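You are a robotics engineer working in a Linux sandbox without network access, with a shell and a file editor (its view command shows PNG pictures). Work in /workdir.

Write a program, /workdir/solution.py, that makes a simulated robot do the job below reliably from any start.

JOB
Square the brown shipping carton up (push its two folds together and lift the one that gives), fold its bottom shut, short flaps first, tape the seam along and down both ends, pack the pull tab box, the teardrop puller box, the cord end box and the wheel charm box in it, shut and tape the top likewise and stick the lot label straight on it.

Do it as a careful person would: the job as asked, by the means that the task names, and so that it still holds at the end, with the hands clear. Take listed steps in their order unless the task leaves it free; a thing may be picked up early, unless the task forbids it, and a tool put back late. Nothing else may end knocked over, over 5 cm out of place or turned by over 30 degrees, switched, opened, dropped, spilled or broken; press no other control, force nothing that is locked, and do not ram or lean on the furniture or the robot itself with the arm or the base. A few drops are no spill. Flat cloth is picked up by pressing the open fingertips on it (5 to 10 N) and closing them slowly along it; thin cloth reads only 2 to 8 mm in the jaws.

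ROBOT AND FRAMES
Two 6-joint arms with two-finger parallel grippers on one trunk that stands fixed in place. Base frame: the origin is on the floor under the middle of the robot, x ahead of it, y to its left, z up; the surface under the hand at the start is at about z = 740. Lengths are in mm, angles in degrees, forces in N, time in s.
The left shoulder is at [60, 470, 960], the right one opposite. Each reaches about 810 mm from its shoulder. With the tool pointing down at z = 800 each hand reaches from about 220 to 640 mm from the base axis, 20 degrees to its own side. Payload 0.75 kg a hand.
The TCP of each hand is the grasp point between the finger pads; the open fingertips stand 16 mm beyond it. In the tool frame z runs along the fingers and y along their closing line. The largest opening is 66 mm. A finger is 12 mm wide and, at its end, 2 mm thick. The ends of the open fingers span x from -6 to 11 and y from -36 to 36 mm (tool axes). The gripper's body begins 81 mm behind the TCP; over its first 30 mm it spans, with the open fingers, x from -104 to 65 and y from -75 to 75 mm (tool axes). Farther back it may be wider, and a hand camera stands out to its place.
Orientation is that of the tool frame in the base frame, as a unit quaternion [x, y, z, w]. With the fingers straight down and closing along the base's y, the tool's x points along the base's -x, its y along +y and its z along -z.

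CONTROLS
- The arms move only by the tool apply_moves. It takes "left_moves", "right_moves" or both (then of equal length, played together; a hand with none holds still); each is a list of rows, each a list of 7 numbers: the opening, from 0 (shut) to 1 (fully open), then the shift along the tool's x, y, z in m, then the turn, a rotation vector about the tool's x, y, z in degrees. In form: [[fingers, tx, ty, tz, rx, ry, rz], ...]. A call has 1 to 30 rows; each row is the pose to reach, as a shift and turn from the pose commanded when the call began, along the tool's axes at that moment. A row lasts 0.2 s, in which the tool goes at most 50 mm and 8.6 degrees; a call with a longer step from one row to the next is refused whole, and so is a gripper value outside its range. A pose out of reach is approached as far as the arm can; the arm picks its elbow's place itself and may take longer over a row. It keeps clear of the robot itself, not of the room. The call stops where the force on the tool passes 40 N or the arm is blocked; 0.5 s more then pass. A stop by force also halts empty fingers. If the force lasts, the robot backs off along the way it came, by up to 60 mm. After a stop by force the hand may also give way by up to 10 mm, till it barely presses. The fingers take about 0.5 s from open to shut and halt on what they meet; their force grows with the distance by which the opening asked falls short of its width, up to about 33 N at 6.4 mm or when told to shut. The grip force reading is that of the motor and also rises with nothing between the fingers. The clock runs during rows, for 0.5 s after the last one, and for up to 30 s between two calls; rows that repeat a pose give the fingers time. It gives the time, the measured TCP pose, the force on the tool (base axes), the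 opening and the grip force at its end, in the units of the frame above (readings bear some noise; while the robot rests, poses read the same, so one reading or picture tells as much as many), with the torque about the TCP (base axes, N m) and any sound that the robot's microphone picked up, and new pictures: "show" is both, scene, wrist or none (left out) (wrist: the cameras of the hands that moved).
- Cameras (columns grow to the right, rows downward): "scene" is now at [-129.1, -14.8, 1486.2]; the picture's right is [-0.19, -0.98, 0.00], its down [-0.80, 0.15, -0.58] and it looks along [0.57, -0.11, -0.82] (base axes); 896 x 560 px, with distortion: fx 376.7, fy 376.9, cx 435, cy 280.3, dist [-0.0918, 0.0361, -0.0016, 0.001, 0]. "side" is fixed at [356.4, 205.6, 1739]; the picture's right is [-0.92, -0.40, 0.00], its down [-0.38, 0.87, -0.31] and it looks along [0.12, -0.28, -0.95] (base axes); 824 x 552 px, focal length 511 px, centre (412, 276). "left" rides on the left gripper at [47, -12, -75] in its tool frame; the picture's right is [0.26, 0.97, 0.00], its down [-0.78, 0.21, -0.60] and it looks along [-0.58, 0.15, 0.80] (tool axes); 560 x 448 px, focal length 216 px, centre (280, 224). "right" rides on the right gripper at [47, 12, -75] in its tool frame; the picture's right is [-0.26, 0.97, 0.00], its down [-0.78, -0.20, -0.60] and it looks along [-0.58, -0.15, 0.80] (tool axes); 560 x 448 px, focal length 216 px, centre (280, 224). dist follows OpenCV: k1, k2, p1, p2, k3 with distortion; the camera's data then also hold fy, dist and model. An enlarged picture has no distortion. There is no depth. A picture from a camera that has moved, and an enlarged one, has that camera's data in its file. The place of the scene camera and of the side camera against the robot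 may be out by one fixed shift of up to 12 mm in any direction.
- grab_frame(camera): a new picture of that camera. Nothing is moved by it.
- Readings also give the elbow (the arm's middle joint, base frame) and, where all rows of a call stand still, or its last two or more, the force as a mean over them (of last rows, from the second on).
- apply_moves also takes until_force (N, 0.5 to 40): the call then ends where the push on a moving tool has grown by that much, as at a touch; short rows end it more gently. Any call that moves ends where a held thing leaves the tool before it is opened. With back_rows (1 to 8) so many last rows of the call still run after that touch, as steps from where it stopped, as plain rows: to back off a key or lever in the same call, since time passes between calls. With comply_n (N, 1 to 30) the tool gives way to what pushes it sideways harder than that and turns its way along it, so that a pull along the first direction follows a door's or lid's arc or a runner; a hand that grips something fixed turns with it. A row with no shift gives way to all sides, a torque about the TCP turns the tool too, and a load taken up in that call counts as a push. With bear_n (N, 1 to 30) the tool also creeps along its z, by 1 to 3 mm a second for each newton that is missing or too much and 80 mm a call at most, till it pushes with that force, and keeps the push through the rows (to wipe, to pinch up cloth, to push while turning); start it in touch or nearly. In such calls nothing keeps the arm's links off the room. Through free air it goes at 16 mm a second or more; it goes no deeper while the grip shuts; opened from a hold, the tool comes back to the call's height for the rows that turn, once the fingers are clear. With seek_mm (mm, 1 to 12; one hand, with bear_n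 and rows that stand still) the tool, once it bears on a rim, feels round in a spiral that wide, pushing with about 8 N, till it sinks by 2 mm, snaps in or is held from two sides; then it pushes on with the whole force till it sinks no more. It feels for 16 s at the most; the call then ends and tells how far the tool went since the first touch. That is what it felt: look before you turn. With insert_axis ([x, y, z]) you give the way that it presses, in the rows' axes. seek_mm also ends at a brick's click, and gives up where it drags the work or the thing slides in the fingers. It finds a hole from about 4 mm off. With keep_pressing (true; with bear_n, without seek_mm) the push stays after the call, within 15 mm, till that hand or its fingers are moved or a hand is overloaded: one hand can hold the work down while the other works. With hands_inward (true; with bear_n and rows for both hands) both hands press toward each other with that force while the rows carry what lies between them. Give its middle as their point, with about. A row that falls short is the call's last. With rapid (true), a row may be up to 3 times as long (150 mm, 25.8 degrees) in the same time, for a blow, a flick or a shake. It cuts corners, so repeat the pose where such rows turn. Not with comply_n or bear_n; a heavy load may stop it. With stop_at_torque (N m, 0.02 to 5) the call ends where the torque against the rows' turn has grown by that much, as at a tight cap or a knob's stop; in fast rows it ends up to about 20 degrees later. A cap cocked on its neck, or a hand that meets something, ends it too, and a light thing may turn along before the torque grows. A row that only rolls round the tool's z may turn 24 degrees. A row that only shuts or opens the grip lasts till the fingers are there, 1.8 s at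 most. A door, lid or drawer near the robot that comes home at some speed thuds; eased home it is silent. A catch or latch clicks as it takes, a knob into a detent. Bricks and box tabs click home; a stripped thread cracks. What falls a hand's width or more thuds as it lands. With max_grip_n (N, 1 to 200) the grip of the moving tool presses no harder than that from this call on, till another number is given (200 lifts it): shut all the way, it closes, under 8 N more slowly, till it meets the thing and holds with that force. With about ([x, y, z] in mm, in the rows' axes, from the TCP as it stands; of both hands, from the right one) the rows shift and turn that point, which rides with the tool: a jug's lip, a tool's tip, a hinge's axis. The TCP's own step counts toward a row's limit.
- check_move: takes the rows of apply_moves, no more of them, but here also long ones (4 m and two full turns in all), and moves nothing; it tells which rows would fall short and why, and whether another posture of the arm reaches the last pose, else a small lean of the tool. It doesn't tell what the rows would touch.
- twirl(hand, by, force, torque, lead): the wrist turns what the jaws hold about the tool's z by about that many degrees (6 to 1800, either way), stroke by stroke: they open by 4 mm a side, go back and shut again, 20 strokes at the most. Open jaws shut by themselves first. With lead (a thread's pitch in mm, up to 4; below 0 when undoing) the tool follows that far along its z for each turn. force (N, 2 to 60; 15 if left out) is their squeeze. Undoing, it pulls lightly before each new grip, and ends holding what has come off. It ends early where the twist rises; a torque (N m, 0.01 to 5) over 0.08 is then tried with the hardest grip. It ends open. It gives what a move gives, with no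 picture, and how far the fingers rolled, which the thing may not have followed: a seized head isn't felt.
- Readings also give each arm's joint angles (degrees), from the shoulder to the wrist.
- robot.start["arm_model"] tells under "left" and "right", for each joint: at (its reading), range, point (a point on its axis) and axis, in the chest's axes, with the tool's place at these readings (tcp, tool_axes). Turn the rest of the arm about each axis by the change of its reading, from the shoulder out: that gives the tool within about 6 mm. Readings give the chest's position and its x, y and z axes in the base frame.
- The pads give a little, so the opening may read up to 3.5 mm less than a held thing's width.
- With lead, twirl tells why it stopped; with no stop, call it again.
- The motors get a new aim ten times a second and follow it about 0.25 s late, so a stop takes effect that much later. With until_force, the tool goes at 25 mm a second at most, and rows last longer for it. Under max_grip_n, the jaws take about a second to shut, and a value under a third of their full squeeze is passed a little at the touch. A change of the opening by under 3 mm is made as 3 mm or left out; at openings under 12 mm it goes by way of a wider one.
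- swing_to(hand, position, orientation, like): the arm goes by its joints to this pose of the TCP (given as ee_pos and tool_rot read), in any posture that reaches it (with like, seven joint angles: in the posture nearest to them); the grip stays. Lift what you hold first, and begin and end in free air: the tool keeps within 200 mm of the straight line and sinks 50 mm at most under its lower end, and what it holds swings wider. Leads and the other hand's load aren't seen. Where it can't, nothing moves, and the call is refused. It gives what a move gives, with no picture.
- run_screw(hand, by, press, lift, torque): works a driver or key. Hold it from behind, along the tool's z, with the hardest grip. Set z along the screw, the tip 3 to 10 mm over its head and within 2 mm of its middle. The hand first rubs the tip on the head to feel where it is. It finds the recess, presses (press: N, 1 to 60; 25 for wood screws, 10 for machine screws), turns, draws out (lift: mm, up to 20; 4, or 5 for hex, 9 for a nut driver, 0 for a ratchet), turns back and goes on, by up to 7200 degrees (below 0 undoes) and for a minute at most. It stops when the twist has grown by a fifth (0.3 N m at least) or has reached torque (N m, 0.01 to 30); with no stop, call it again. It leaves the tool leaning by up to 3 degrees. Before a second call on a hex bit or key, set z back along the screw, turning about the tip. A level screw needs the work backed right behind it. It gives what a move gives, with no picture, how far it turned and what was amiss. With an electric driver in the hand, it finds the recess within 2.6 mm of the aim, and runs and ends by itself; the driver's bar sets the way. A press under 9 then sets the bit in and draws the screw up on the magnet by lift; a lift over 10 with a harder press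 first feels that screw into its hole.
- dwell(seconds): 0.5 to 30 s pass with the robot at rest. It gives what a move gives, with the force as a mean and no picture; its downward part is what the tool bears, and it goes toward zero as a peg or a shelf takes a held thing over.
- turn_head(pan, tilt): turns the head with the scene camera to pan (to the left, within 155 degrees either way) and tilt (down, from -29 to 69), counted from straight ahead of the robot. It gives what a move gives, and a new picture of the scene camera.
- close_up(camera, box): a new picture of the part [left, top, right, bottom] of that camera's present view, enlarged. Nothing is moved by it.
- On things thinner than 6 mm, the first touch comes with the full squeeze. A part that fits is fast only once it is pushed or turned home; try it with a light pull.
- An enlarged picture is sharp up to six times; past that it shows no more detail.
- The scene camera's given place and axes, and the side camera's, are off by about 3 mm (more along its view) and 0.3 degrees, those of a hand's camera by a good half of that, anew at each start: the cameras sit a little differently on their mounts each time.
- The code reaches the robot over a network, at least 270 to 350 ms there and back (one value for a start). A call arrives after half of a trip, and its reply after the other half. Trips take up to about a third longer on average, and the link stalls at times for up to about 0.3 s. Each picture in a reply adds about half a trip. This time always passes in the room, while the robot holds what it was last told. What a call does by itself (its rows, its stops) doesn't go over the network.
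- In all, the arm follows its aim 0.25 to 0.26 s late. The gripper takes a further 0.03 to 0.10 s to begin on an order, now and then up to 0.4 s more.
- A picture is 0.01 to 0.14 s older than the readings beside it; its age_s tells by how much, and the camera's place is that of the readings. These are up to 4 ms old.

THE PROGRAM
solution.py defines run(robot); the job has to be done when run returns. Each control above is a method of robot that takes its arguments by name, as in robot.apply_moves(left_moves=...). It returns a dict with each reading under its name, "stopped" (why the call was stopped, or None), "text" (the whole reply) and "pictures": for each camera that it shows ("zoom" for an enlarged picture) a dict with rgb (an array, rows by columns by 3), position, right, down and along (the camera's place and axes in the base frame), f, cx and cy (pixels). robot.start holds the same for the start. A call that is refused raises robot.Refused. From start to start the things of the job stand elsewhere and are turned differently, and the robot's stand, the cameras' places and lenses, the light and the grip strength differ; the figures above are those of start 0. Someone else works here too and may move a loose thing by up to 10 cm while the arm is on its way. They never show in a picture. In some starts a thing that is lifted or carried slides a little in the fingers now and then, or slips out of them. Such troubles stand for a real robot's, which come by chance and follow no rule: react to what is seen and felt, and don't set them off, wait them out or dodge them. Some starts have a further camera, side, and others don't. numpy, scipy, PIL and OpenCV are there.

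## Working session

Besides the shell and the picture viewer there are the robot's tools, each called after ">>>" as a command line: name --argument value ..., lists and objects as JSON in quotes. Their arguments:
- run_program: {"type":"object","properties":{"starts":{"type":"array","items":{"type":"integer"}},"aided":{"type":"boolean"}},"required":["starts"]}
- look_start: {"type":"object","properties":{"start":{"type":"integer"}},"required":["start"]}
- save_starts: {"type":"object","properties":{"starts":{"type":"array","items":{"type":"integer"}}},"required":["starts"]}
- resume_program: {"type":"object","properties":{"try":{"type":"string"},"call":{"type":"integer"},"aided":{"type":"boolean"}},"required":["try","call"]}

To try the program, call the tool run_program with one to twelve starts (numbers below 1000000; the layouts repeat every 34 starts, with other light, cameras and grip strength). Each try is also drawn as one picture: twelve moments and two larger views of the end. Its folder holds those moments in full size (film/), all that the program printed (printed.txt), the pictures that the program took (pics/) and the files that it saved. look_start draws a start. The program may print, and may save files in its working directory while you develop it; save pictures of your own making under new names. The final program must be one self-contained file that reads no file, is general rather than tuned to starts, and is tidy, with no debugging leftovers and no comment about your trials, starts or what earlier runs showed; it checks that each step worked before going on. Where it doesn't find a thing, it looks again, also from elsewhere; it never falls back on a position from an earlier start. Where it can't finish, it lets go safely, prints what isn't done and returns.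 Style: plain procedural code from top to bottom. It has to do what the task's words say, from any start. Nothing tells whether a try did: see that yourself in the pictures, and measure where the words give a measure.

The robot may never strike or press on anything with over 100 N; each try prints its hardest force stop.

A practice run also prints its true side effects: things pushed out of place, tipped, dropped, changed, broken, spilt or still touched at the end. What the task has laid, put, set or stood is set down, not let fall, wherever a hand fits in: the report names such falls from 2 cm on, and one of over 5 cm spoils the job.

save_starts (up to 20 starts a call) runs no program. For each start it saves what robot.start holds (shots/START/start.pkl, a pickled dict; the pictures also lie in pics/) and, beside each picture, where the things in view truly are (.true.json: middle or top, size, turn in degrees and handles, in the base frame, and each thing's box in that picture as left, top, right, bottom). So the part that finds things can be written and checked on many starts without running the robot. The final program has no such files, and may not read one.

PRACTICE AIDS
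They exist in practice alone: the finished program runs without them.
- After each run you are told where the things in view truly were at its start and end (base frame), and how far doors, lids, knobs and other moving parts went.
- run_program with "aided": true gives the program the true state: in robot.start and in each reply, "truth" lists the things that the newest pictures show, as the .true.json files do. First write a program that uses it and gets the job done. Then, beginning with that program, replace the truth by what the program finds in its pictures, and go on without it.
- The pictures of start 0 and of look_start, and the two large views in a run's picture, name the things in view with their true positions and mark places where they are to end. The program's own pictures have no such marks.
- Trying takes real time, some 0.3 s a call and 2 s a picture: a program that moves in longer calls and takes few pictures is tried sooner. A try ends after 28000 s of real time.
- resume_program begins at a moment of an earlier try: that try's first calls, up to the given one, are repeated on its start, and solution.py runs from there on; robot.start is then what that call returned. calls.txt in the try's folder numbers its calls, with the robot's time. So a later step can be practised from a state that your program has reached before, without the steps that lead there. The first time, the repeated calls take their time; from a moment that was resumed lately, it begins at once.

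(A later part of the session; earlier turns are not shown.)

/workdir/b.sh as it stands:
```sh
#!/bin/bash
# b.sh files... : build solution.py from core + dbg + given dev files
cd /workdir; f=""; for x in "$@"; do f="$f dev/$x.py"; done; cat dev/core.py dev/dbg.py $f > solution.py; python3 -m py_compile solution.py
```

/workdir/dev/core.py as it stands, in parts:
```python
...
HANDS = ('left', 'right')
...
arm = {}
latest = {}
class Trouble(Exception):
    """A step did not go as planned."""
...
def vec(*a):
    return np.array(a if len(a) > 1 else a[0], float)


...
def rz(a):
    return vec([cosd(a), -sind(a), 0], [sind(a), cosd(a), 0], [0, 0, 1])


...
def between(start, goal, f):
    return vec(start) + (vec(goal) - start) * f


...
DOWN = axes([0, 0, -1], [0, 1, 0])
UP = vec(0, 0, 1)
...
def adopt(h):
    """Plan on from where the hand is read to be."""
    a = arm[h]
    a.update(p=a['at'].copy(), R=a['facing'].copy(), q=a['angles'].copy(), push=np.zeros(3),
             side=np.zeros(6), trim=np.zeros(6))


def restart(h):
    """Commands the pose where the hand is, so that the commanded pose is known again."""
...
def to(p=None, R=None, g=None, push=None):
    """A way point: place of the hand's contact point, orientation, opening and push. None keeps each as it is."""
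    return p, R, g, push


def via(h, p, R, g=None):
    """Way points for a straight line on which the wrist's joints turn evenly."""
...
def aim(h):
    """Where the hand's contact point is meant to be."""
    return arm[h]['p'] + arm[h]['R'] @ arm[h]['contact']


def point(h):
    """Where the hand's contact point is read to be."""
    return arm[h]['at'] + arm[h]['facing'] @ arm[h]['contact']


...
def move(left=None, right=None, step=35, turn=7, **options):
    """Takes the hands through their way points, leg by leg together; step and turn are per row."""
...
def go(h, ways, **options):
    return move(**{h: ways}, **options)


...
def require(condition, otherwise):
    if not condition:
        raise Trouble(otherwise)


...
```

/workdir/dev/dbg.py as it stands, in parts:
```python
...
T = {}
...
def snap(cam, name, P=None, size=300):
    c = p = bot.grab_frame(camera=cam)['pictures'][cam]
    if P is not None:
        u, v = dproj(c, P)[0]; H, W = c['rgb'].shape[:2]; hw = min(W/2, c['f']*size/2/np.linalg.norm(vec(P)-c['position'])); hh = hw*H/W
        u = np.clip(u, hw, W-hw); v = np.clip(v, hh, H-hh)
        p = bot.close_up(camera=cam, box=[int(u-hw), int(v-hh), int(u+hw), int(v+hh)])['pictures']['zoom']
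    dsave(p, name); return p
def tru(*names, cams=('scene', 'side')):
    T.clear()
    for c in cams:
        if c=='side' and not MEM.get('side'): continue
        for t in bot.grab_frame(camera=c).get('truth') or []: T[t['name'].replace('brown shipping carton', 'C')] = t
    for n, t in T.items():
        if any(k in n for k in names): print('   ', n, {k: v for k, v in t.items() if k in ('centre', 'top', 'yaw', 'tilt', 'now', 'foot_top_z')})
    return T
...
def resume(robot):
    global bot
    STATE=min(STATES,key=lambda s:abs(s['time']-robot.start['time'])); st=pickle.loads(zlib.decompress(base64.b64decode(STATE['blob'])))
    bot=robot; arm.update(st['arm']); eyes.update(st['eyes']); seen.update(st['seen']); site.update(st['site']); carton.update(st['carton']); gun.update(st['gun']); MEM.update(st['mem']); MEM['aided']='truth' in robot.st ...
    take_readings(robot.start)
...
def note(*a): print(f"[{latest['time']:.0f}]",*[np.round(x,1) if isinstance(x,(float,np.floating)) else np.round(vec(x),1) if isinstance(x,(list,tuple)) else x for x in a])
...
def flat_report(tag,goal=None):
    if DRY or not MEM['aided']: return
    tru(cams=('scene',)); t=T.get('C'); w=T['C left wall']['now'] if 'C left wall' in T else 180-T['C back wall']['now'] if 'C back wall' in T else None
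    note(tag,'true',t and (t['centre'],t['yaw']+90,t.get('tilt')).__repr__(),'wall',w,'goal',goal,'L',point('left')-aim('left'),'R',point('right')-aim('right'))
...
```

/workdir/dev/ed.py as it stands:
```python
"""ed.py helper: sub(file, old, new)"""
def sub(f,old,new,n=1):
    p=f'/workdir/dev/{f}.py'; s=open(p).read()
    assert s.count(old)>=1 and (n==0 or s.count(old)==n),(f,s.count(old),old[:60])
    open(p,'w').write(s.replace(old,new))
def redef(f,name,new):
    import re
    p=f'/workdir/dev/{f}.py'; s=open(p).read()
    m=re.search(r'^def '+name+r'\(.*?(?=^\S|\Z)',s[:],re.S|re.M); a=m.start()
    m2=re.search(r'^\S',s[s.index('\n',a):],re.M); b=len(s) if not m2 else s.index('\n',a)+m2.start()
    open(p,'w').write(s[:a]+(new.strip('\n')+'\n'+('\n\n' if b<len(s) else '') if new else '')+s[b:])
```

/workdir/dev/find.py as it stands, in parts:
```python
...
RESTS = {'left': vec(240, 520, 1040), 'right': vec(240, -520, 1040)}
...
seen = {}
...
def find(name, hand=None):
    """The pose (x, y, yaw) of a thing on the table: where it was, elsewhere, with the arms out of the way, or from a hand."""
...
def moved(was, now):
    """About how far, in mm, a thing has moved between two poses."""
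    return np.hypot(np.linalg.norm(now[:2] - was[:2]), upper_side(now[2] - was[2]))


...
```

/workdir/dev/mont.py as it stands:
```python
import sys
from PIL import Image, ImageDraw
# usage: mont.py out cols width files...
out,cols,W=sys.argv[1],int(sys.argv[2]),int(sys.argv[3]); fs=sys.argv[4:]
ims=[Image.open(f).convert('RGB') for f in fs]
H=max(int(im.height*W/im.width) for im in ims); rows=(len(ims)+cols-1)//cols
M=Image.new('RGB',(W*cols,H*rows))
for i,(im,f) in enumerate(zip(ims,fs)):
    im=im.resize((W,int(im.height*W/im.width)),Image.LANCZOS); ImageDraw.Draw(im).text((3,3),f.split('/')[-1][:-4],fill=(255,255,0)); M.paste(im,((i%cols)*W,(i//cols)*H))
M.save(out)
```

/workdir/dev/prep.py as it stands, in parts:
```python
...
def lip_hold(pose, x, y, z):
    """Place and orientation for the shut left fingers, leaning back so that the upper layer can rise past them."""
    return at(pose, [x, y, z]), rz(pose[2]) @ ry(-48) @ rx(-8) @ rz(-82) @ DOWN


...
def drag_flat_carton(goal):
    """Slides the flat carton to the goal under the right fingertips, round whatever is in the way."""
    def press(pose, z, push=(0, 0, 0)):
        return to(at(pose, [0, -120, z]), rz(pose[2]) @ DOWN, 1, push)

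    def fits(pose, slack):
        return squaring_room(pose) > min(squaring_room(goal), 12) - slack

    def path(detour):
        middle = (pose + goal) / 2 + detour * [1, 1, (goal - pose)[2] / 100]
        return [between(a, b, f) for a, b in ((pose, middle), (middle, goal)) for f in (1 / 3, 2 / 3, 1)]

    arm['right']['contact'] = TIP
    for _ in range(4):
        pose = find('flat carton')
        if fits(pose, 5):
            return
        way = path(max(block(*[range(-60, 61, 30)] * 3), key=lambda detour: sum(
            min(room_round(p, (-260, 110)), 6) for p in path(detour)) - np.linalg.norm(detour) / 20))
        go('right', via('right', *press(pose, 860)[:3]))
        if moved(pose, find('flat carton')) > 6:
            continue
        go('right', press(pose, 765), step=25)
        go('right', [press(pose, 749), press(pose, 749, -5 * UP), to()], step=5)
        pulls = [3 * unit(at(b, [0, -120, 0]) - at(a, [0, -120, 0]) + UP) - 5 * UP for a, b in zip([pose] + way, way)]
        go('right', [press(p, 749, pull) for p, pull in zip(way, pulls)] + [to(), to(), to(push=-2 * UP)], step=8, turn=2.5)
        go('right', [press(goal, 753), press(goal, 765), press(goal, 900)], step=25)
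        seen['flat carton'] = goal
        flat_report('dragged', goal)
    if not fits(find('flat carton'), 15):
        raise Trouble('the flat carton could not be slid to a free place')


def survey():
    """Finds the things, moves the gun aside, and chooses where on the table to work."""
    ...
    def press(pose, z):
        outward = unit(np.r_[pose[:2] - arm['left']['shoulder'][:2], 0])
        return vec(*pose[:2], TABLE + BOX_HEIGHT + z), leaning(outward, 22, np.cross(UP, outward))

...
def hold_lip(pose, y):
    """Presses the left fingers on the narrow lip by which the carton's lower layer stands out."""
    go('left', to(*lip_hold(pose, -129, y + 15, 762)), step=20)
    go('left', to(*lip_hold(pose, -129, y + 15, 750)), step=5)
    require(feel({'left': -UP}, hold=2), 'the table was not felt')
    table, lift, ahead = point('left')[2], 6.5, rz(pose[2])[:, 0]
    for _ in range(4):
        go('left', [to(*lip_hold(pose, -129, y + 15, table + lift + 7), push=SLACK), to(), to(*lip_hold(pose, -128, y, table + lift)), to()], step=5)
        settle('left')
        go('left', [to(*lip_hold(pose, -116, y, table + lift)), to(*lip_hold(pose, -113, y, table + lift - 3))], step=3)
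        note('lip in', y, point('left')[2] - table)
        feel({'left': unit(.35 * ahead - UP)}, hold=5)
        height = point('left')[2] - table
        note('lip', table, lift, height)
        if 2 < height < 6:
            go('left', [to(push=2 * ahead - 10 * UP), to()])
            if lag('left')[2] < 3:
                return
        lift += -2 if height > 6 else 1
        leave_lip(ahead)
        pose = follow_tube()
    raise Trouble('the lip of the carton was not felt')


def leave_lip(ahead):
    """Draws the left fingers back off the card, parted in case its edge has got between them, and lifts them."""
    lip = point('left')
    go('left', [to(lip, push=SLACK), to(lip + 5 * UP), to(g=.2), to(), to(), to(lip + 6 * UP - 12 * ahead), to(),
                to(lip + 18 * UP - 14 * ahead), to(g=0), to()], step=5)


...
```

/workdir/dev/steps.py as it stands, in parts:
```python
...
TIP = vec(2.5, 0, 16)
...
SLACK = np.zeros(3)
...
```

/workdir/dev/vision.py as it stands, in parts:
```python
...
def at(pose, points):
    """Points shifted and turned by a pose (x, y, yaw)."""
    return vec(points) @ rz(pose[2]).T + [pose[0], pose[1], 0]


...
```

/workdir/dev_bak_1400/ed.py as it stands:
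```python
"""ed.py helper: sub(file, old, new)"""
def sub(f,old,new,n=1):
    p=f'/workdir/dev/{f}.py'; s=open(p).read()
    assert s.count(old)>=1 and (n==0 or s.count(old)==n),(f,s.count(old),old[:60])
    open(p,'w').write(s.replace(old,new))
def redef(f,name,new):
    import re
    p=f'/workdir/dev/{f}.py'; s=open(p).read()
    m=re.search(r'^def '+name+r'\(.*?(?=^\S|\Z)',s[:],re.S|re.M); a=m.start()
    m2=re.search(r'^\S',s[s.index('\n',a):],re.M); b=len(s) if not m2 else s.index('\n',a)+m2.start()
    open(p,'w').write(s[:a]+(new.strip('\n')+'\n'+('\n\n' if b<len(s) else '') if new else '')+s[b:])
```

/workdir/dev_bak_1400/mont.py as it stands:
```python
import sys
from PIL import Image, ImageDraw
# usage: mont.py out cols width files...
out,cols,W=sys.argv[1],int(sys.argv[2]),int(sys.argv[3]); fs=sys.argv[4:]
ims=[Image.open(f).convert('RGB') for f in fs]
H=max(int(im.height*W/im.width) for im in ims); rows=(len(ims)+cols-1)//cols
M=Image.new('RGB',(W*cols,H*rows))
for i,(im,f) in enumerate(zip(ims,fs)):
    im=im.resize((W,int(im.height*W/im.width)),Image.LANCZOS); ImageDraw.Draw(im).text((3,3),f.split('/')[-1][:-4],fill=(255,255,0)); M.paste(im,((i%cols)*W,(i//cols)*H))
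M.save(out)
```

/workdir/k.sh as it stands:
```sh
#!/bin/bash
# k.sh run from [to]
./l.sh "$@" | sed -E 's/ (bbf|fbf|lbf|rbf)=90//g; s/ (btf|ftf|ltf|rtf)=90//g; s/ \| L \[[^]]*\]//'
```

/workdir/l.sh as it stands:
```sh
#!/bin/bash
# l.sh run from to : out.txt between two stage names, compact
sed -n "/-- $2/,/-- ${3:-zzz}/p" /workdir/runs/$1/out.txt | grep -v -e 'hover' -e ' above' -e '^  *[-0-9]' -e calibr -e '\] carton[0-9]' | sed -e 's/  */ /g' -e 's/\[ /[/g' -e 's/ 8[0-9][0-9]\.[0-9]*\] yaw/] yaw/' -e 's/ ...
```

View /workdir/v/a.png

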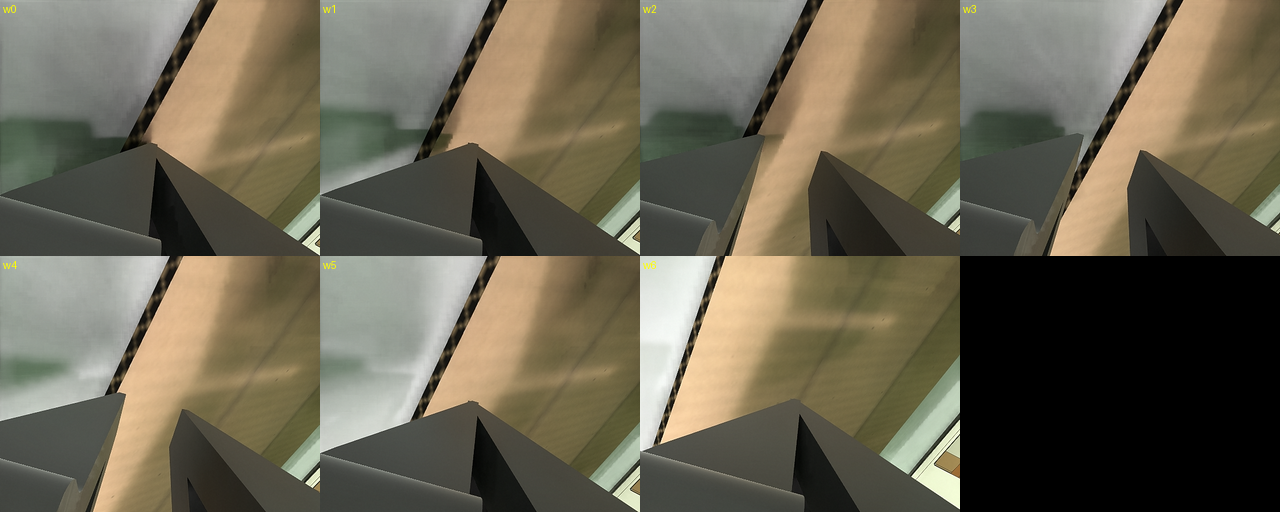

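```bash
cd /workdir; cat > dev/e40.py <<'E'

def run(robot):
    resume(robot)
    for h in HANDS:
        adopt(h); arm[h]['g']=0 if h=='left' else 1
    arm['left']['contact'], arm['right']['contact'] = vec(6, 2, 16), vec(2.5, -33, 16)
    restart('left'); restart('right')
    pose=vec(460.5,-121.2,-13.2); ahead,across,_=rz(pose[2]).T; n=[0]
    def look_(tag):
        tru(cams=('scene',)); t=T['C']
        note(tag,point('left'),point('right'),t['centre'],t['yaw'],t.get('tilt'))
        snap('scene',f'w{n[0]}',at(pose,[-80,0,850]),600); n[0]+=1
    leave_lip(ahead); look_('left')
    l0,l1=aim('left'),lip_hold(pose,-150,110,900)[0]; r0=aim('right')
    for f in (.33,.66,1):
        move([to(between(l0,l1,f))],[to(r0+f*(25*UP-25*across))]); look_('up')
    go('right',to(r0-60*across+100*UP)); look_('right')
    go('left',to(vec(*aim('left')[:2],1000))); look_('1000')
    w=via('left',RESTS['left'],DOWN)
    go('left',w[:2]); look_('via')
    go('left',w[2:4]); look_('via')
E
./b.sh _state vision find steps prep e40
```

```text
(no output)
```

>>> resume_program --try "081_start35" --call 253 --aided true

```text
start 35: the program ran to its end; ended at 470 s after 34 calls; force stops 0; side effects: none; picture: runs/084_start35/film.png
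truly, at the start (base frame, mm): brown shipping carton middle [424.0, -117.0, 742.0], turned -65.0 degrees; pull tab box middle [371.0, 111.0, 757.0], turned 29.0 degrees; brown shipping carton inside top [388.0, -134.0, 818.0], turned -65.0 degrees; teardrop puller box middle [426.0, 251.0, 757.0], turned 34.0 degrees; cord end box middle [487.0, 95.0, 757.0], turned 179.0 degrees; wheel charm box middle [551.0, 195.0, 757.0], turned 112.0 degrees; lot label middle [654.0, 119.0, 815.0], turned -78.0 degrees; brown shipping carton left bottom flap middle [337.0, -119.0, 748.0], turned to 0.0 degrees (shut 90.0, open 0.0); brown shipping carton front bottom flap middle [348.0, -152.0, 742.0], turned to 0.0 degrees (shut 90.0, open 0.0); brown shipping carton left wall middle [409.0, -85.0, 748.0], turned to 2.0 degrees (shut 90.0, open 0.0); brown shipping carton back bottom flap middle [413.0, -288.0, 751.0], turned to 0.0 degrees (shut 90.0, open 0.0); brown shipping carton left top flap middle [482.0, -51.0, 748.0], turned to 0.0 degrees (shut 90.0, open 0.0); brown shipping carton front top flap middle [500.0, -81.0, 742.0], turned to 0.0 degrees (shut 90.0, open 0.0); brown shipping carton back wall middle [488.0, -252.0, 751.0], turned to 178.0 degrees (shut 90.0, open 0.0); brown shipping carton back top flap middle [564.0, -216.0, 751.0], turned to 0.0 degrees (shut 90.0, open 0.0); label feeder middle [679.0, 125.0, 777.0], turned -78.0 degrees
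truly, at the end (base frame, mm): brown shipping carton middle [461.0, -125.0, 742.0], turned -104.0 degrees; pull tab box middle [393.0, 290.0, 757.0], turned -90.0 degrees; teardrop puller box middle [316.0, 294.0, 757.0], turned 91.0 degrees; cord end box middle [388.0, 408.0, 757.0], turned 90.0 degrees; wheel charm box middle [310.0, 408.0, 757.0], turned 90.0 degrees; lot label middle [654.0, 119.0, 815.0], turned -78.0 degrees; brown shipping carton right wall middle [435.0, -233.0, 819.0], turned to 90.4 degrees (shut 90.0, open 0.0); brown shipping carton right bottom flap middle [358.0, -214.0, 819.0], turned to -0.0 degrees (shut 90.0, open 0.0); brown shipping carton back wall middle [462.0, -124.0, 895.0], turned to 89.6 degrees (shut 90.0, open 0.0); brown shipping carton back bottom flap middle [380.0, -104.0, 896.0], turned to 0.0 degrees (shut 90.0, open 0.0); brown shipping carton right top flap middle [513.0, -252.0, 818.0], turned to -0.0 degrees (shut 90.0, open 0.0); brown shipping carton back top flap middle [543.0, -143.0, 895.0], turned to 0.0 degrees (shut 90.0, open 0.0); brown shipping carton left bottom flap middle [410.0, 3.0, 819.0], turned to 0.4 degrees (shut 90.0, open 0.0); red tape gun middle [489.0, -506.0, 769.0], turned 20.0 degrees; brown shipping carton front bottom flap middle [380.0, -105.0, 742.0], turned to -0.1 degrees (shut 90.0, open 0.0); brown shipping carton left wall middle [488.0, -16.0, 819.0], turned to 90.4 degrees (shut 90.0, open 0.0)
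truly, parts that move: brown shipping carton left bottom flap turns from 90 (shut) to 0 (open) degrees: 0 at the start, 0 to 0.4 on the way, 0.4 at the end; brown shipping carton front bottom flap turns from 90 (shut) to 0 (open) degrees: 0 at the start, -0.1 to 0 on the way, -0.1 at the end; brown shipping carton left wall turns from 90 (shut) to 0 (open) degrees: 2 at the start, 2 to 90.4 on the way, 90.4 at the end; brown shipping carton back bottom flap turns from 90 (shut) to 0 (open) degrees: 0 at the start, 0 to 0 on the way, 0 at the end; brown shipping carton left top flap turns from 90 (shut) to 0 (open) degrees: 0 at the start, 0 to 0 on the way, 0 at the end; brown shipping carton front top flap turns from 90 (shut) to 0 (open) degrees: 0 at the start, 0 to 0 on the way, 0 at the end; brown shipping carton back wall turns from 90 (shut) to 0 (open) degrees: 178 at the start, 89.6 to 178 on the way, 89.6 at the end; brown shipping carton back top flap turns from 90 (shut) to 0 (open) degrees: 0 at the start, 0 to 0 on the way, 0 at the end
```

```bash
cd /workdir; cat runs/084*/out.txt; python3 dev/mont.py v/a.png 4 400 runs/084*/w?.png
```

```text
   >> taken
[445] left [342.2 -42.8 763.7] [ 388.6 -271.3  867.3] [ 461. -125.  742.] -104.0 0
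[448] up [341.  -23.3 808.5] [ 387.  -278.7  877.4] [ 461. -125.  742.] -104.0 0
[451] up [341.6  -2.6 853.5] [ 384.4 -287.1  886.3] [ 461. -125.  742.] -104.0 0
[454] up [339.6  21.  900.4] [ 383.1 -295.   894.3] [ 461. -125.  742.] -104.0 0
[458] right [339.2  21.9 899.9] [ 375.  -329.   968.4] [ 461. -125.  742.] -104.0 0
[461] 1000 [ 339.7   19.9 1001.9] [ 375.1 -329.   969.5] [ 461. -125.  742.] -104.0 0
[464] via [ 323.6  103.3 1008.1] [ 375.6 -329.2  970.1] [ 461. -125.  742.] -104.0 0
[468] via [ 306.2  186.9 1012.6] [ 375.9 -329.1  971.1] [ 461. -125.  742.] -104.0 0
```

View /workdir/v/a.png

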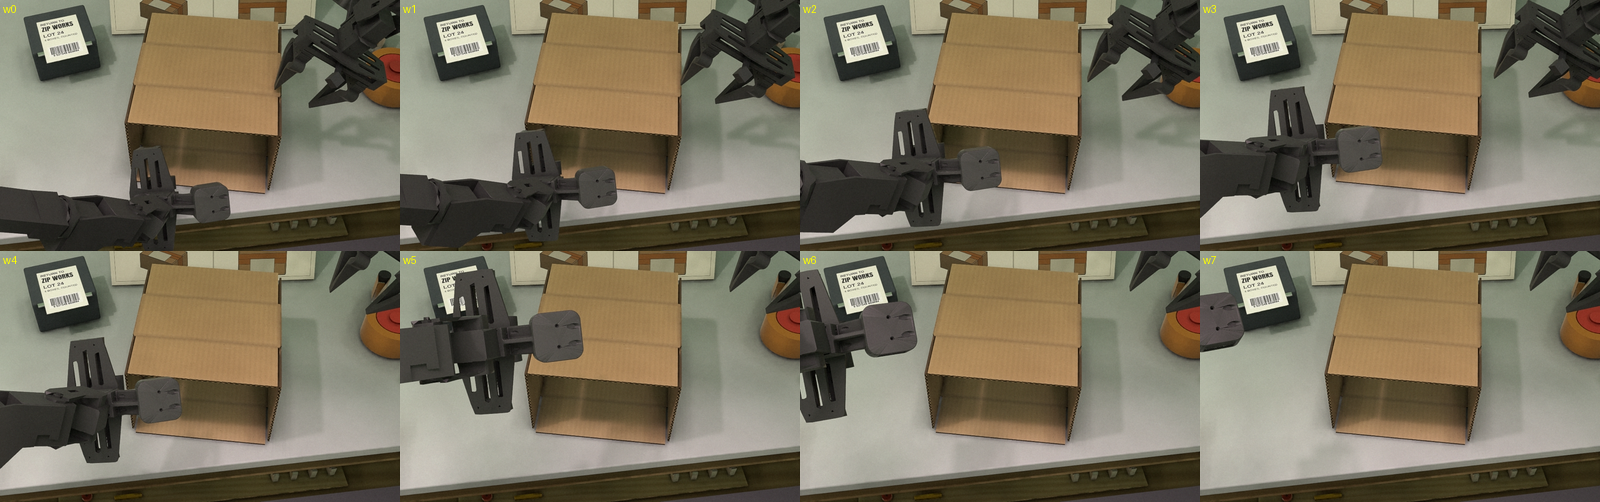

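```bash
cd /workdir; cat > dev/e40.py <<'E'

def run(robot):
    resume(robot)
    for h in HANDS:
        adopt(h); arm[h]['g']=0 if h=='left' else 1
    arm['left']['contact'], arm['right']['contact'] = vec(6, 2, 16), vec(2.5, -33, 16)
    pose=vec(460.5,-121.2,-13.2); ahead,across,_=rz(pose[2]).T; n=[0]
    def look_(tag):
        tru(cams=('scene',)); t=T['C']
        note(tag,point('left'),point('right'),t['centre'],t['yaw'],t.get('tilt'),T.get('C front bottom flap'),latest['left_gripper_force'])
        snap('scene',f'w{n[0]}',at(pose,[-80,0,850]),600); n[0]+=1
        snap('left',f'w{n[0]}',point('left'),70); n[0]+=1
    look_('now')
    snap('left','w2'); n[0]+=1
    restart('left'); go('left',to(aim('left')+30*UP)); look_('up')
E
./b.sh _state vision find steps prep e40
```

```text
(no output)
```

>>> resume_program --try "081_start35" --call 254 --aided true

```text
start 35: the program ran to its end; ended at 452 s after 13 calls; force stops 0; side effects: lot carton back is still touched; lot carton front bottom is still touched; picture: runs/085_start35/film.png
truly, at the start (base frame, mm): brown shipping carton middle [424.0, -117.0, 742.0], turned -65.0 degrees; pull tab box middle [371.0, 111.0, 757.0], turned 29.0 degrees; brown shipping carton inside top [388.0, -134.0, 818.0], turned -65.0 degrees; teardrop puller box middle [426.0, 251.0, 757.0], turned 34.0 degrees; cord end box middle [487.0, 95.0, 757.0], turned 179.0 degrees; wheel charm box middle [551.0, 195.0, 757.0], turned 112.0 degrees; lot label middle [654.0, 119.0, 815.0], turned -78.0 degrees; brown shipping carton left bottom flap middle [337.0, -119.0, 748.0], turned to 0.0 degrees (shut 90.0, open 0.0); brown shipping carton front bottom flap middle [348.0, -152.0, 742.0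], turned to 0.0 degrees (shut 90.0, open 0.0); brown shipping carton left wall middle [409.0, -85.0, 748.0], turned to 2.0 degrees (shut 90.0, open 0.0); brown shipping carton back bottom flap middle [413.0, -288.0, 751.0], turned to 0.0 degrees (shut 90.0, open 0.0); brown shipping carton left top flap middle [482.0, -51.0, 748.0], turned to 0.0 degrees (shut 90.0, open 0.0); brown shipping carton front top flap middle [500.0, -81.0, 742.0], turned to 0.0 degrees (shut 90.0, open 0.0); brown shipping carton back wall middle [488.0, -252.0, 751.0], turned to 178.0 degrees (shut 90.0, open 0.0); brown shipping carton back top flap middle [564.0, -216.0, 751.0], turned to 0.0 degrees (shut 90.0, open 0.0); label feeder middle [679.0, 125.0, 777.0], turned -78.0 degrees
truly, at the end (base frame, mm): brown shipping carton middle [446.0, -117.0, 765.0], turned -105.0 degrees; pull tab box middle [393.0, 290.0, 757.0], turned -90.0 degrees; teardrop puller box middle [316.0, 294.0, 757.0], turned 91.0 degrees; cord end box middle [388.0, 408.0, 757.0], turned 90.0 degrees; wheel charm box middle [310.0, 408.0, 757.0], turned 90.0 degrees; lot label middle [654.0, 119.0, 815.0], turned -78.0 degrees; brown shipping carton front bottom flap middle [365.0, -97.0, 774.0], turned to 2.5 degrees (shut 90.0, open 0.0); brown shipping carton right wall middle [423.0, -234.0, 822.0], turned to 92.8 degrees (shut 90.0, open 0.0); brown shipping carton right bottom flap middle [345.0, -215.0, 829.0], turned to -0.0 degrees (shut 90.0, open 0.0); brown shipping carton left bottom flap middle [401.0, -2.0, 866.0], turned to 0.4 degrees (shut 90.0, open 0.0); brown shipping carton back wall middle [455.0, -138.0, 917.0], turned to 87.2 degrees (shut 90.0, open 0.0); brown shipping carton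 right top flap middle [500.0, -253.0, 815.0], turned to -0.1 degrees (shut 90.0, open 0.0); brown shipping carton back bottom flap middle [374.0, -118.0, 924.0], turned to 0.0 degrees (shut 90.0, open 0.0); brown shipping carton left wall middle [479.0, -21.0, 859.0], turned to 92.8 degrees (shut 90.0, open 0.0); brown shipping carton back top flap middle [536.0, -158.0, 909.0], turned to 0.0 degrees (shut 90.0, open 0.0); brown shipping carton front top flap middle [527.0, -137.0, 760.0], turned to 4.5 degrees (shut 90.0, open 0.0)
truly, parts that move: brown shipping carton left bottom flap turns from 90 (shut) to 0 (open) degrees: 0 at the start, 0 to 0.4 on the way, 0.4 at the end; brown shipping carton front bottom flap turns from 90 (shut) to 0 (open) degrees: 0 at the start, -0.1 to 2.5 on the way, 2.5 at the end; brown shipping carton left wall turns from 90 (shut) to 0 (open) degrees: 2 at the start, 2 to 93.3 on the way, 92.8 at the end; brown shipping carton back bottom flap turns from 90 (shut) to 0 (open) degrees: 0 at the start, 0 to 0 on the way, 0 at the end; brown shipping carton left top flap turns from 90 (shut) to 0 (open) degrees: 0 at the start, 0 to 0 on the way, 0 at the end; brown shipping carton front top flap turns from 90 (shut) to 0 (open) degrees: 0 at the start, 0 to 4.6 on the way, 4.5 at the end; brown shipping carton back wall turns from 90 (shut) to 0 (open) degrees: 178 at the start, 86.7 to 178 on the way, 87.2 at the end; brown shipping carton back top flap turns from 90 (shut) to 0 (open) degrees: 0 at the start, 0 to 0 on the way, 0 at the end
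```

```bash
cd /workdir; cat runs/085*/out.txt; python3 dev/mont.py v/a.png 3 500 runs/085*/w?.png
```

```text
[444] now [343.3 -41.7 761.3] [ 388.9 -270.6  869.8] [ 447. -120.  749.] -104.0 4 {'name': 'brown shipping carton front bottom flap', 'centre': [366.0, -100.0, 756.0], 'handles': [[346.0, -58.0, 758.0]], 'moves': 'turns', 'axis': [0.24, 0.97, 0.0], 'pivot': [403.0, -109.0, 752.0], 'now': 1.1, 'shut_open': [90.0, 0.0]} 24.6
[450] up [343.1 -41.2 790. ] [ 388.8 -270.9  870.3] [ 446. -117.  764.] -105.0 11 {'name': 'brown shipping carton front bottom flap', 'centre': [365.0, -97.0, 773.0], 'handles': [[345.0, -57.0, 783.0]], 'moves': 'turns', 'axis': [0.25, 0.95, 0.16], 'pivot': [402.0, -106.0, 768.0], 'now': 2.5, 'shut_open': [90.0, 0.0]} 24.1
```

View /workdir/v/a.png

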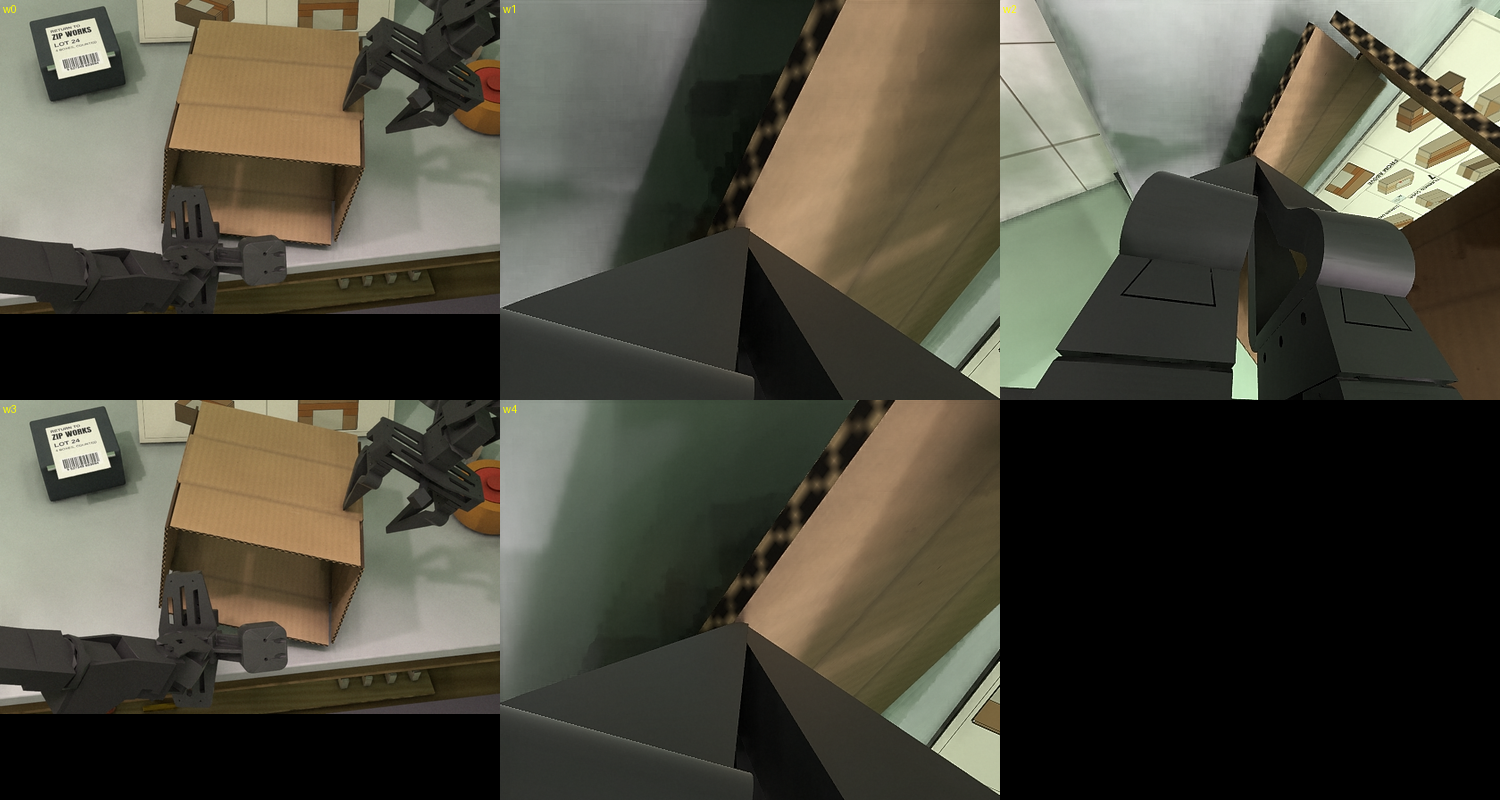

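```bash
cd /workdir; python3 - <<'E'
import sys; sys.path.insert(0,'dev')
from ed import *
f='prep'
redef(f,'leave_lip','''def leave_lip(ahead):
    """Lifts the left fingers off the card; only then does it part them, in case the card's edge has got between them."""
    lip = point('left')
    go('left', [to(lip, push=SLACK), to(), to(lip + 12 * UP), to()], step=5)
    go('left', [to(g=.25), to(), to(), to(lip + 13 * UP - 12 * ahead), to(lip + 22 * UP - 14 * ahead)], step=5)
''')
sub(f,'''        go('left', [to(*lip_hold(pose, -129, y + 15, table + lift + 7), push=SLACK), to(), to(''','''        go('left', [to(*lip_hold(pose, -129, y + 15, table + lift + 9), push=SLACK), to(), to(g=0), to(), to(''')
sub(f,'''    def press(pose, z, push=(0, 0, 0)):
        return to(at(pose, [0, -120, z]), rz(pose[2]) @ DOWN, 1, push)
''','''    def press(place, z, push=(0, 0, 0)):
        return to(at(place, [0, -120, z]), rz(between(pose[2], place[2], twist)) @ DOWN, 1, push)
''')
sub(f,'''    arm['right']['contact'] = TIP
    for _ in range(4):
        pose = find('flat carton')
        if fits(pose, 5):
''','''    arm['right']['contact'] = TIP
    pose, twist = find('flat carton'), 1
    for _ in range(6):
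        if fits(pose, 5):
''')
sub(f,'''        if moved(pose, find('flat carton')) > 6:
            continue
        go('right', press(pose, 765), step=25)''','''        if moved(pose, find('flat carton')) > 6:
            pose = seen['flat carton']
            continue
        go('right', press(pose, 765), step=25)''')
sub(f,'''        seen['flat carton'] = goal
        flat_report('dragged', goal)
    if not fits(find('flat carton'), 15):
        raise Trouble('the flat carton could not be slid to a free place')
''','''        seen['flat carton'] = goal
        flat_report('dragged', goal)
        was, pose = pose, find('flat carton')
        turned = (pose[2] - was[2]) / (goal[2] - was[2]) if abs(goal[2] - was[2]) > 5 else 1
        twist = min(twist / np.clip(turned, .4, 1.5), 4, 80 / max(abs(goal[2] - pose[2]), 1))
    require(fits(pose, 15), 'the flat carton could not be slid to a free place')
''')
sub(f,'''"""Slides the flat carton to the goal under the right fingertips, round whatever is in the way."""''','''"""Slides the flat carton to the goal under the right fingertips, which twist the farther the more they slip on it."""''')
E
ls runs/080_start44/carton*.png runs/080_start52/carton*.png runs/075*/carton*.png; grep -n "carton[0-9]\|--" runs/080_start44/out.txt | cut -c1-100 | tail -16;  grep -n "carton[0-9]\|--" runs/075_start29/out.txt | cut -c1-100 | tail -40
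```

```text
runs/075_start0/carton01.png
runs/075_start0/carton02.png
runs/075_start0/carton03.png
runs/075_start0/carton04.png
runs/075_start0/carton05.png
runs/075_start0/carton06.png
runs/075_start0/carton07.png
runs/075_start0/carton08.png
runs/075_start0/carton09.png
runs/075_start0/carton13.png
runs/075_start0/carton17.png
runs/075_start18/carton01.png
runs/075_start18/carton02.png
runs/075_start18/carton03.png
runs/075_start18/carton04.png
runs/075_start18/carton05.png
runs/075_start18/carton06.png
runs/075_start27/carton01.png
runs/075_start27/carton02.png
runs/075_start27/carton03.png
runs/075_start27/carton04.png
runs/075_start27/carton05.png
runs/075_start27/carton06.png
runs/075_start27/carton07.png
runs/075_start29/carton01.png
runs/075_start29/carton02.png
runs/075_start29/carton03.png
runs/075_start29/carton04.png
runs/075_start29/carton05.png
runs/075_start29/carton06.png
runs/075_start29/carton07.png
runs/075_start29/carton08.png
runs/075_start29/carton09.png
runs/075_start29/carton11.png
runs/075_start29/carton14.png
runs/075_start29/carton15.png
runs/075_start29/carton16.png
runs/075_start29/carton17.png
runs/075_start29/carton18.png
runs/075_start29/carton19.png
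runs/075_start29/carton20.png
runs/075_start29/carton21.png
runs/075_start29/carton22.png
runs/075_start29/carton23.png
runs/075_start29/carton24.png
runs/075_start29/carton26.png
runs/075_start29/carton29.png
runs/075_start29/carton30.png
runs/075_start6/carton01.png
runs/075_start6/carton02.png
runs/075_start6/carton03.png
runs/075_start6/carton04.png
runs/075_start6/carton05.png
runs/075_start6/carton06.png
runs/075_start6/carton07.png
runs/075_start6/carton08.png
runs/075_start6/carton09.png
runs/075_start6/carton11.png
runs/080_start44/carton01.png
runs/080_start44/carton02.png
runs/080_start44/carton03.png
runs/080_start44/carton04.png
runs/080_start44/carton05.png
runs/080_start44/carton06.png
runs/080_start44/carton07.png
runs/080_start44/carton08.png
runs/080_start44/carton09.png
runs/080_start44/carton10.png
runs/080_start44/carton11.png
runs/080_start44/carton12.png
runs/080_start44/carton14.png
runs/080_start44/carton18.png
runs/080_start44/carton22.png
runs/080_start52/carton01.png
runs/080_start52/carton02.png
runs/080_start52/carton03.png
runs/080_start52/carton04.png
runs/080_start52/carton05.png
runs/080_start52/carton06.png
runs/080_start52/carton07.png
runs/080_start52/carton08.png
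runs/080_start52/carton09.png
runs/080_start52/carton10.png
runs/080_start52/carton11.png
runs/080_start52/carton13.png
runs/080_start52/carton17.png
runs/080_start52/carton21.png
20:[382] carton04 [ 503.8 -141.5   -6.9   84.8] share 0.57
21:[390] carton05 [ 502.6 -148.2   -7.7   89.6] share 0.52
24:[426] carton06 [ 509.1 -143.1   -5.    89.7] share 0.54
25:[442] -- stand
26:[442] carton07 [ 507.9 -143.4   -4.8   89.6] share 0.62
27:[451] carton08 [ 507.2 -149.8   -4.8   91.9] share 0.59
28:[475] carton09 [388.8 -50.2   0.7  -1.6] share 0.94
29:[478] -- shortb
30:[482] carton10 [388.8 -50.9   0.5  -2. ] share 0.84
31:[503] carton11 [ 385.1 -108.8   19.1    1.1] share 0.88
32:[514] carton12 [ 385.8 -111.1   19.9    0.8] share 0.79
34:[530] -- longb
35:[576] -- gunb
37:[601] carton14 [395.5 -95.3  18.6  -1.8] share 0.70
59:[696] carton18 [395.1 -94.8  18.5  -1.4] share 0.66
81:[790] carton22 [394.9 -94.6  18.6  -1.3] share 0.66
29:[273] -- square
34:[325] carton01 [524.  -65.8  -2.8  39. ] share 0.62
37:[341] carton02 [523.4 -65.3  -3.2  82.6] share 0.61
40:[357] carton03 [525.5 -63.   -2.4  88.4] share 0.53
41:[370] -- stand
42:[370] carton04 [525.2 -61.6  -2.2  88. ] share 0.67
43:[379] carton05 [524.9 -64.3  -2.2  89. ] share 0.56
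44:[401] carton06 [386.3 -41.    0.   -3.2] share 0.98
46:[404] -- shortb
47:[409] carton07 [386.4 -41.1  -0.1  -3.2] share 0.88
50:[432] carton08 [380.7 -97.1  21.4  -1.2] share 0.82
53:[445] carton09 [380.  -96.7  23.   -2.3] share 0.78
60:[469] -- longb
66:[517] -- gunb
70:[543] carton11 [376.  -81.2  22.7  -2.1] share 0.78
133:[699] carton14 [381.8 -81.8  24.6  -1.8] share 0.88
136:[705] -- flip
137:[705] carton15 [381.7 -81.8  24.6  -1.7] share 0.90
144:[753] -- packp
147:[771] carton16 [374.3  49.4  -3.5   1.4] share 0.94
152:[795] -- packt
155:[815] carton17 [373.7  49.4  -3.1   1.3] share 0.94
160:[840] -- packc
163:[858] carton18 [373.7  49.4  -3.2   1.4] share 0.93
168:[882] -- packw
171:[900] carton19 [373.8  49.5  -3.1   1.4] share 0.96
176:[923] -- shift
177:[923] carton20 [373.7  49.3  -3.2   1.3] share 0.86
182:[949] carton21 [380.3 -87.8  20.    1.1] share 0.83
184:[954] -- shortt
185:[959] carton22 [380.3 -87.8  20.    1. ] share 0.83
188:[978] carton23 [380.  -88.3  19.8   1.1] share 0.81
191:[992] carton24 [380.  -88.4  19.8   1.1] share 0.74
197:[1011] -- longt
203:[1058] -- gunt
207:[1084] carton26 [379.1 -82.8  20.8   0.2] share 0.75
270:[1241] carton29 [379.6 -83.2  21.2   0.1] share 0.89
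273:[1246] -- label
275:[1272] -- stick
276:[1272] carton30 [379.6 -83.1  21.2   0.2] share 0.88
```

```bash
cd /workdir; python3 dev/mont.py v/a.png 3 500 runs/080_start44/carton{12,14}.png runs/080_start52/carton13.png runs/075_start29/carton{11,26,24}.png; grep -n "fold_long\|hold_shut" runs/080_start44/log.txt | cut -c1-190 | head -30; ./k.sh 075_start29 longb gunb;  ./k.sh 075_start29 longt gunt; ./k.sh 075_start6 shortb gunb
```

```text
170:535 fold_long_flaps:1111 r [365 -278 1032] e[-0.5 -0.4 1.5] r[0 -0 0] F[8 3 -1] w42.9 q[6 5 107 55 90 -116]
171:538 fold_long_flaps:1112 pinch_flap:1027 r [347 -225 970] e[-1.5 0.5 -1.9] r[-0 0 -0] F[-2 -2 2] w2.3 q[15 9 115 60 77 -121]
172:541 fold_long_flaps:1112 r [391 -209 949] e[0.4 0.5 4.5] r[2 -2 1] F[-9 -3 2] w3.4 q[16 35 84 57 103 -78]
173:543 fold_long_flaps:1115 l [330 44 992] e[0.4 -1.2 0.7] r[-0 -0 0] F[7 -10 0] w65.7 q[54 12 88 9 53 -19]
174:549 fold_long_flaps:1116 r [421 -248 975] e[0.8 -2.6 -1.2] r[-0 0 -0] F[-12 -2 0] w19.4 q[10 34 78 54 107 -78]
175:550 fold_long_flaps:1118 r [426 -262 1015] e[0.2 -1.2 1.4] r[-0 -0 0] F[1 1 -6] w19.4 q[9 32 74 55 112 -74]
176:557 fold_long_flaps:1119 r [492 -227 1017] e[0.3 -0.3 3.8] r[0 -0 -0] F[4 1 -5] w42.6 q[10 30 72 57 92 74]
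177:560 fold_long_flaps:1120 pinch_flap:1027 r [489 -174 970] e[-0.2 0.2 -1 ] r[-0 -0 -0] F[5 1 5] w2.3 q[16 35 74 58 84 72]
178:565 fold_long_flaps:1120 r [433 -194 926] e[1.1 -1.5 0.5] r[0 1 -1] F[2 1 6] w2.7 q[14 24 122 106 69 -41]
179:568 fold_long_flaps:1123 l [360 -41 937] e[-7.6 -3.2 -3.7] r[1 1 -0] F[-0 -4 8] w66.1 q[58 32 69 7 53 -16]
180:572 fold_long_flaps:1125 r [467 -288 976] e[0 -0.5 0.7] r[0 -0 0] F[1 2 -8] w23.6 q[-1 18 113 83 75 -13]
181:574 fold_long_flaps:1127 hold_shut:1095 l [360 -41 913] e[-2.7 2.2 -3.2] r[1 1 1] F[5 -9 22] w35.7 q[57 33 71 7 50 -16]
[469] -- longb
near 48 t=481 d [5.5 1.5] yaw -0.3 btf=3 fbf=45 rbf=87 R [-2.3 0.2 1.7] 
near t=488 d [9.8 1.5] yaw 1.6 fbf=34 lbf=84 rbf=87 R [-3.5 -1. -0.7] 
far t=505 d [11.6 -1.6] yaw -0.9 bbf=71 fbf=26 lbf=88 rbf=89 R [-2.5 1.1 1.5] 
out t=512 d [11.8 -1.9] yaw -1.2 bbf=66 fbf=62 lbf=89 rbf=89 R [-1.8 -0.6 -0.1] 
shut t=515 d [14.1 0.9] yaw -1.6 tilt 1 R [-1.8 -0.4 2.1] 
[517] -- gunb
[1011] -- longt
near 48 t=1022 d [1.5 0.2] yaw 0.8 btf=45 ltf=92 rtf=87 R [1.4 0.6 3.2] 
near t=1030 d [1.1 -0.4] yaw 0.6 btf=34 ltf=85 rtf=86 R [-3. 0.2 0.5] 
far t=1046 d [1.8 0.9] yaw 1.2 btf=33 ftf=70 ltf=88 rtf=88 R [-4.9 1.7 2.2] 
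out t=1053 d [1.8 0.9] yaw 1.2 btf=61 ftf=64 ltf=88 rtf=88 R [-0.1 0.9 -0.8] 
shut t=1056 d [1.7 1.4] yaw 1.0 R [-0.1 1.2 0.1] 
[1058] -- gunt
[443] -- shortb
located t=448 d [0.8 1.9] yaw -0.8 R [1.6 -0.5 0.2] 
creased t=461 d [3.3 6.4] yaw -1.3 rbf=14 R [1.1 0.7 -0.5] 
located t=472 d [-0.6 2.5] yaw 0.1 rbf=14 R [-1.5 0.7 0.9] 
pushed t=481 d [-4.5 0.1] yaw 0.3 rbf=99 R [-2.3 -4.2 -8.2] 
located t=486 d [-0.3 2.4] yaw -0.4 rbf=53 R [1. 0.5 0.8] 
[494] straddle [-2.5 -0.9 -4.5]
 >> stopped in row 3 (right hand): the held thing left the tool
straddled t=499 d [-1.6 0.5] yaw 0.0 rbf=149 R [1.4 1.2 3.9] 
left pushed t=506 d [8.5 -0.6] yaw -1.4 lbf=89 rbf=115 R [5. 0.9 0.7] 
shorts t=510 d [8.3 -0.8] yaw -1.6 lbf=89 rbf=87 R [-0.5 -0.9 0.3] 
[512] -- longb
near 48 t=524 d [7.3 4.7] yaw -0.2 btf=3 fbf=45 rbf=87 R [-2.8 1.5 2.7] 
near t=532 d [11.4 0.4] yaw 1.4 fbf=34 lbf=88 rbf=84 R [-2.4 0.3 1. ] 
far t=549 d [13.2 0.2] yaw 0.4 bbf=70 fbf=31 lbf=88 rbf=89 R [-1.7 0.8 1.1] 
out t=557 d [13.2 -0.] yaw 0.0 bbf=63 fbf=62 lbf=88 rbf=88 R [-1.4 1.1 0.2] 
shut t=561 d [14.9 1.] yaw 0.1 R [-1.8 1.4 1.5] 
[563] -- gunb
```

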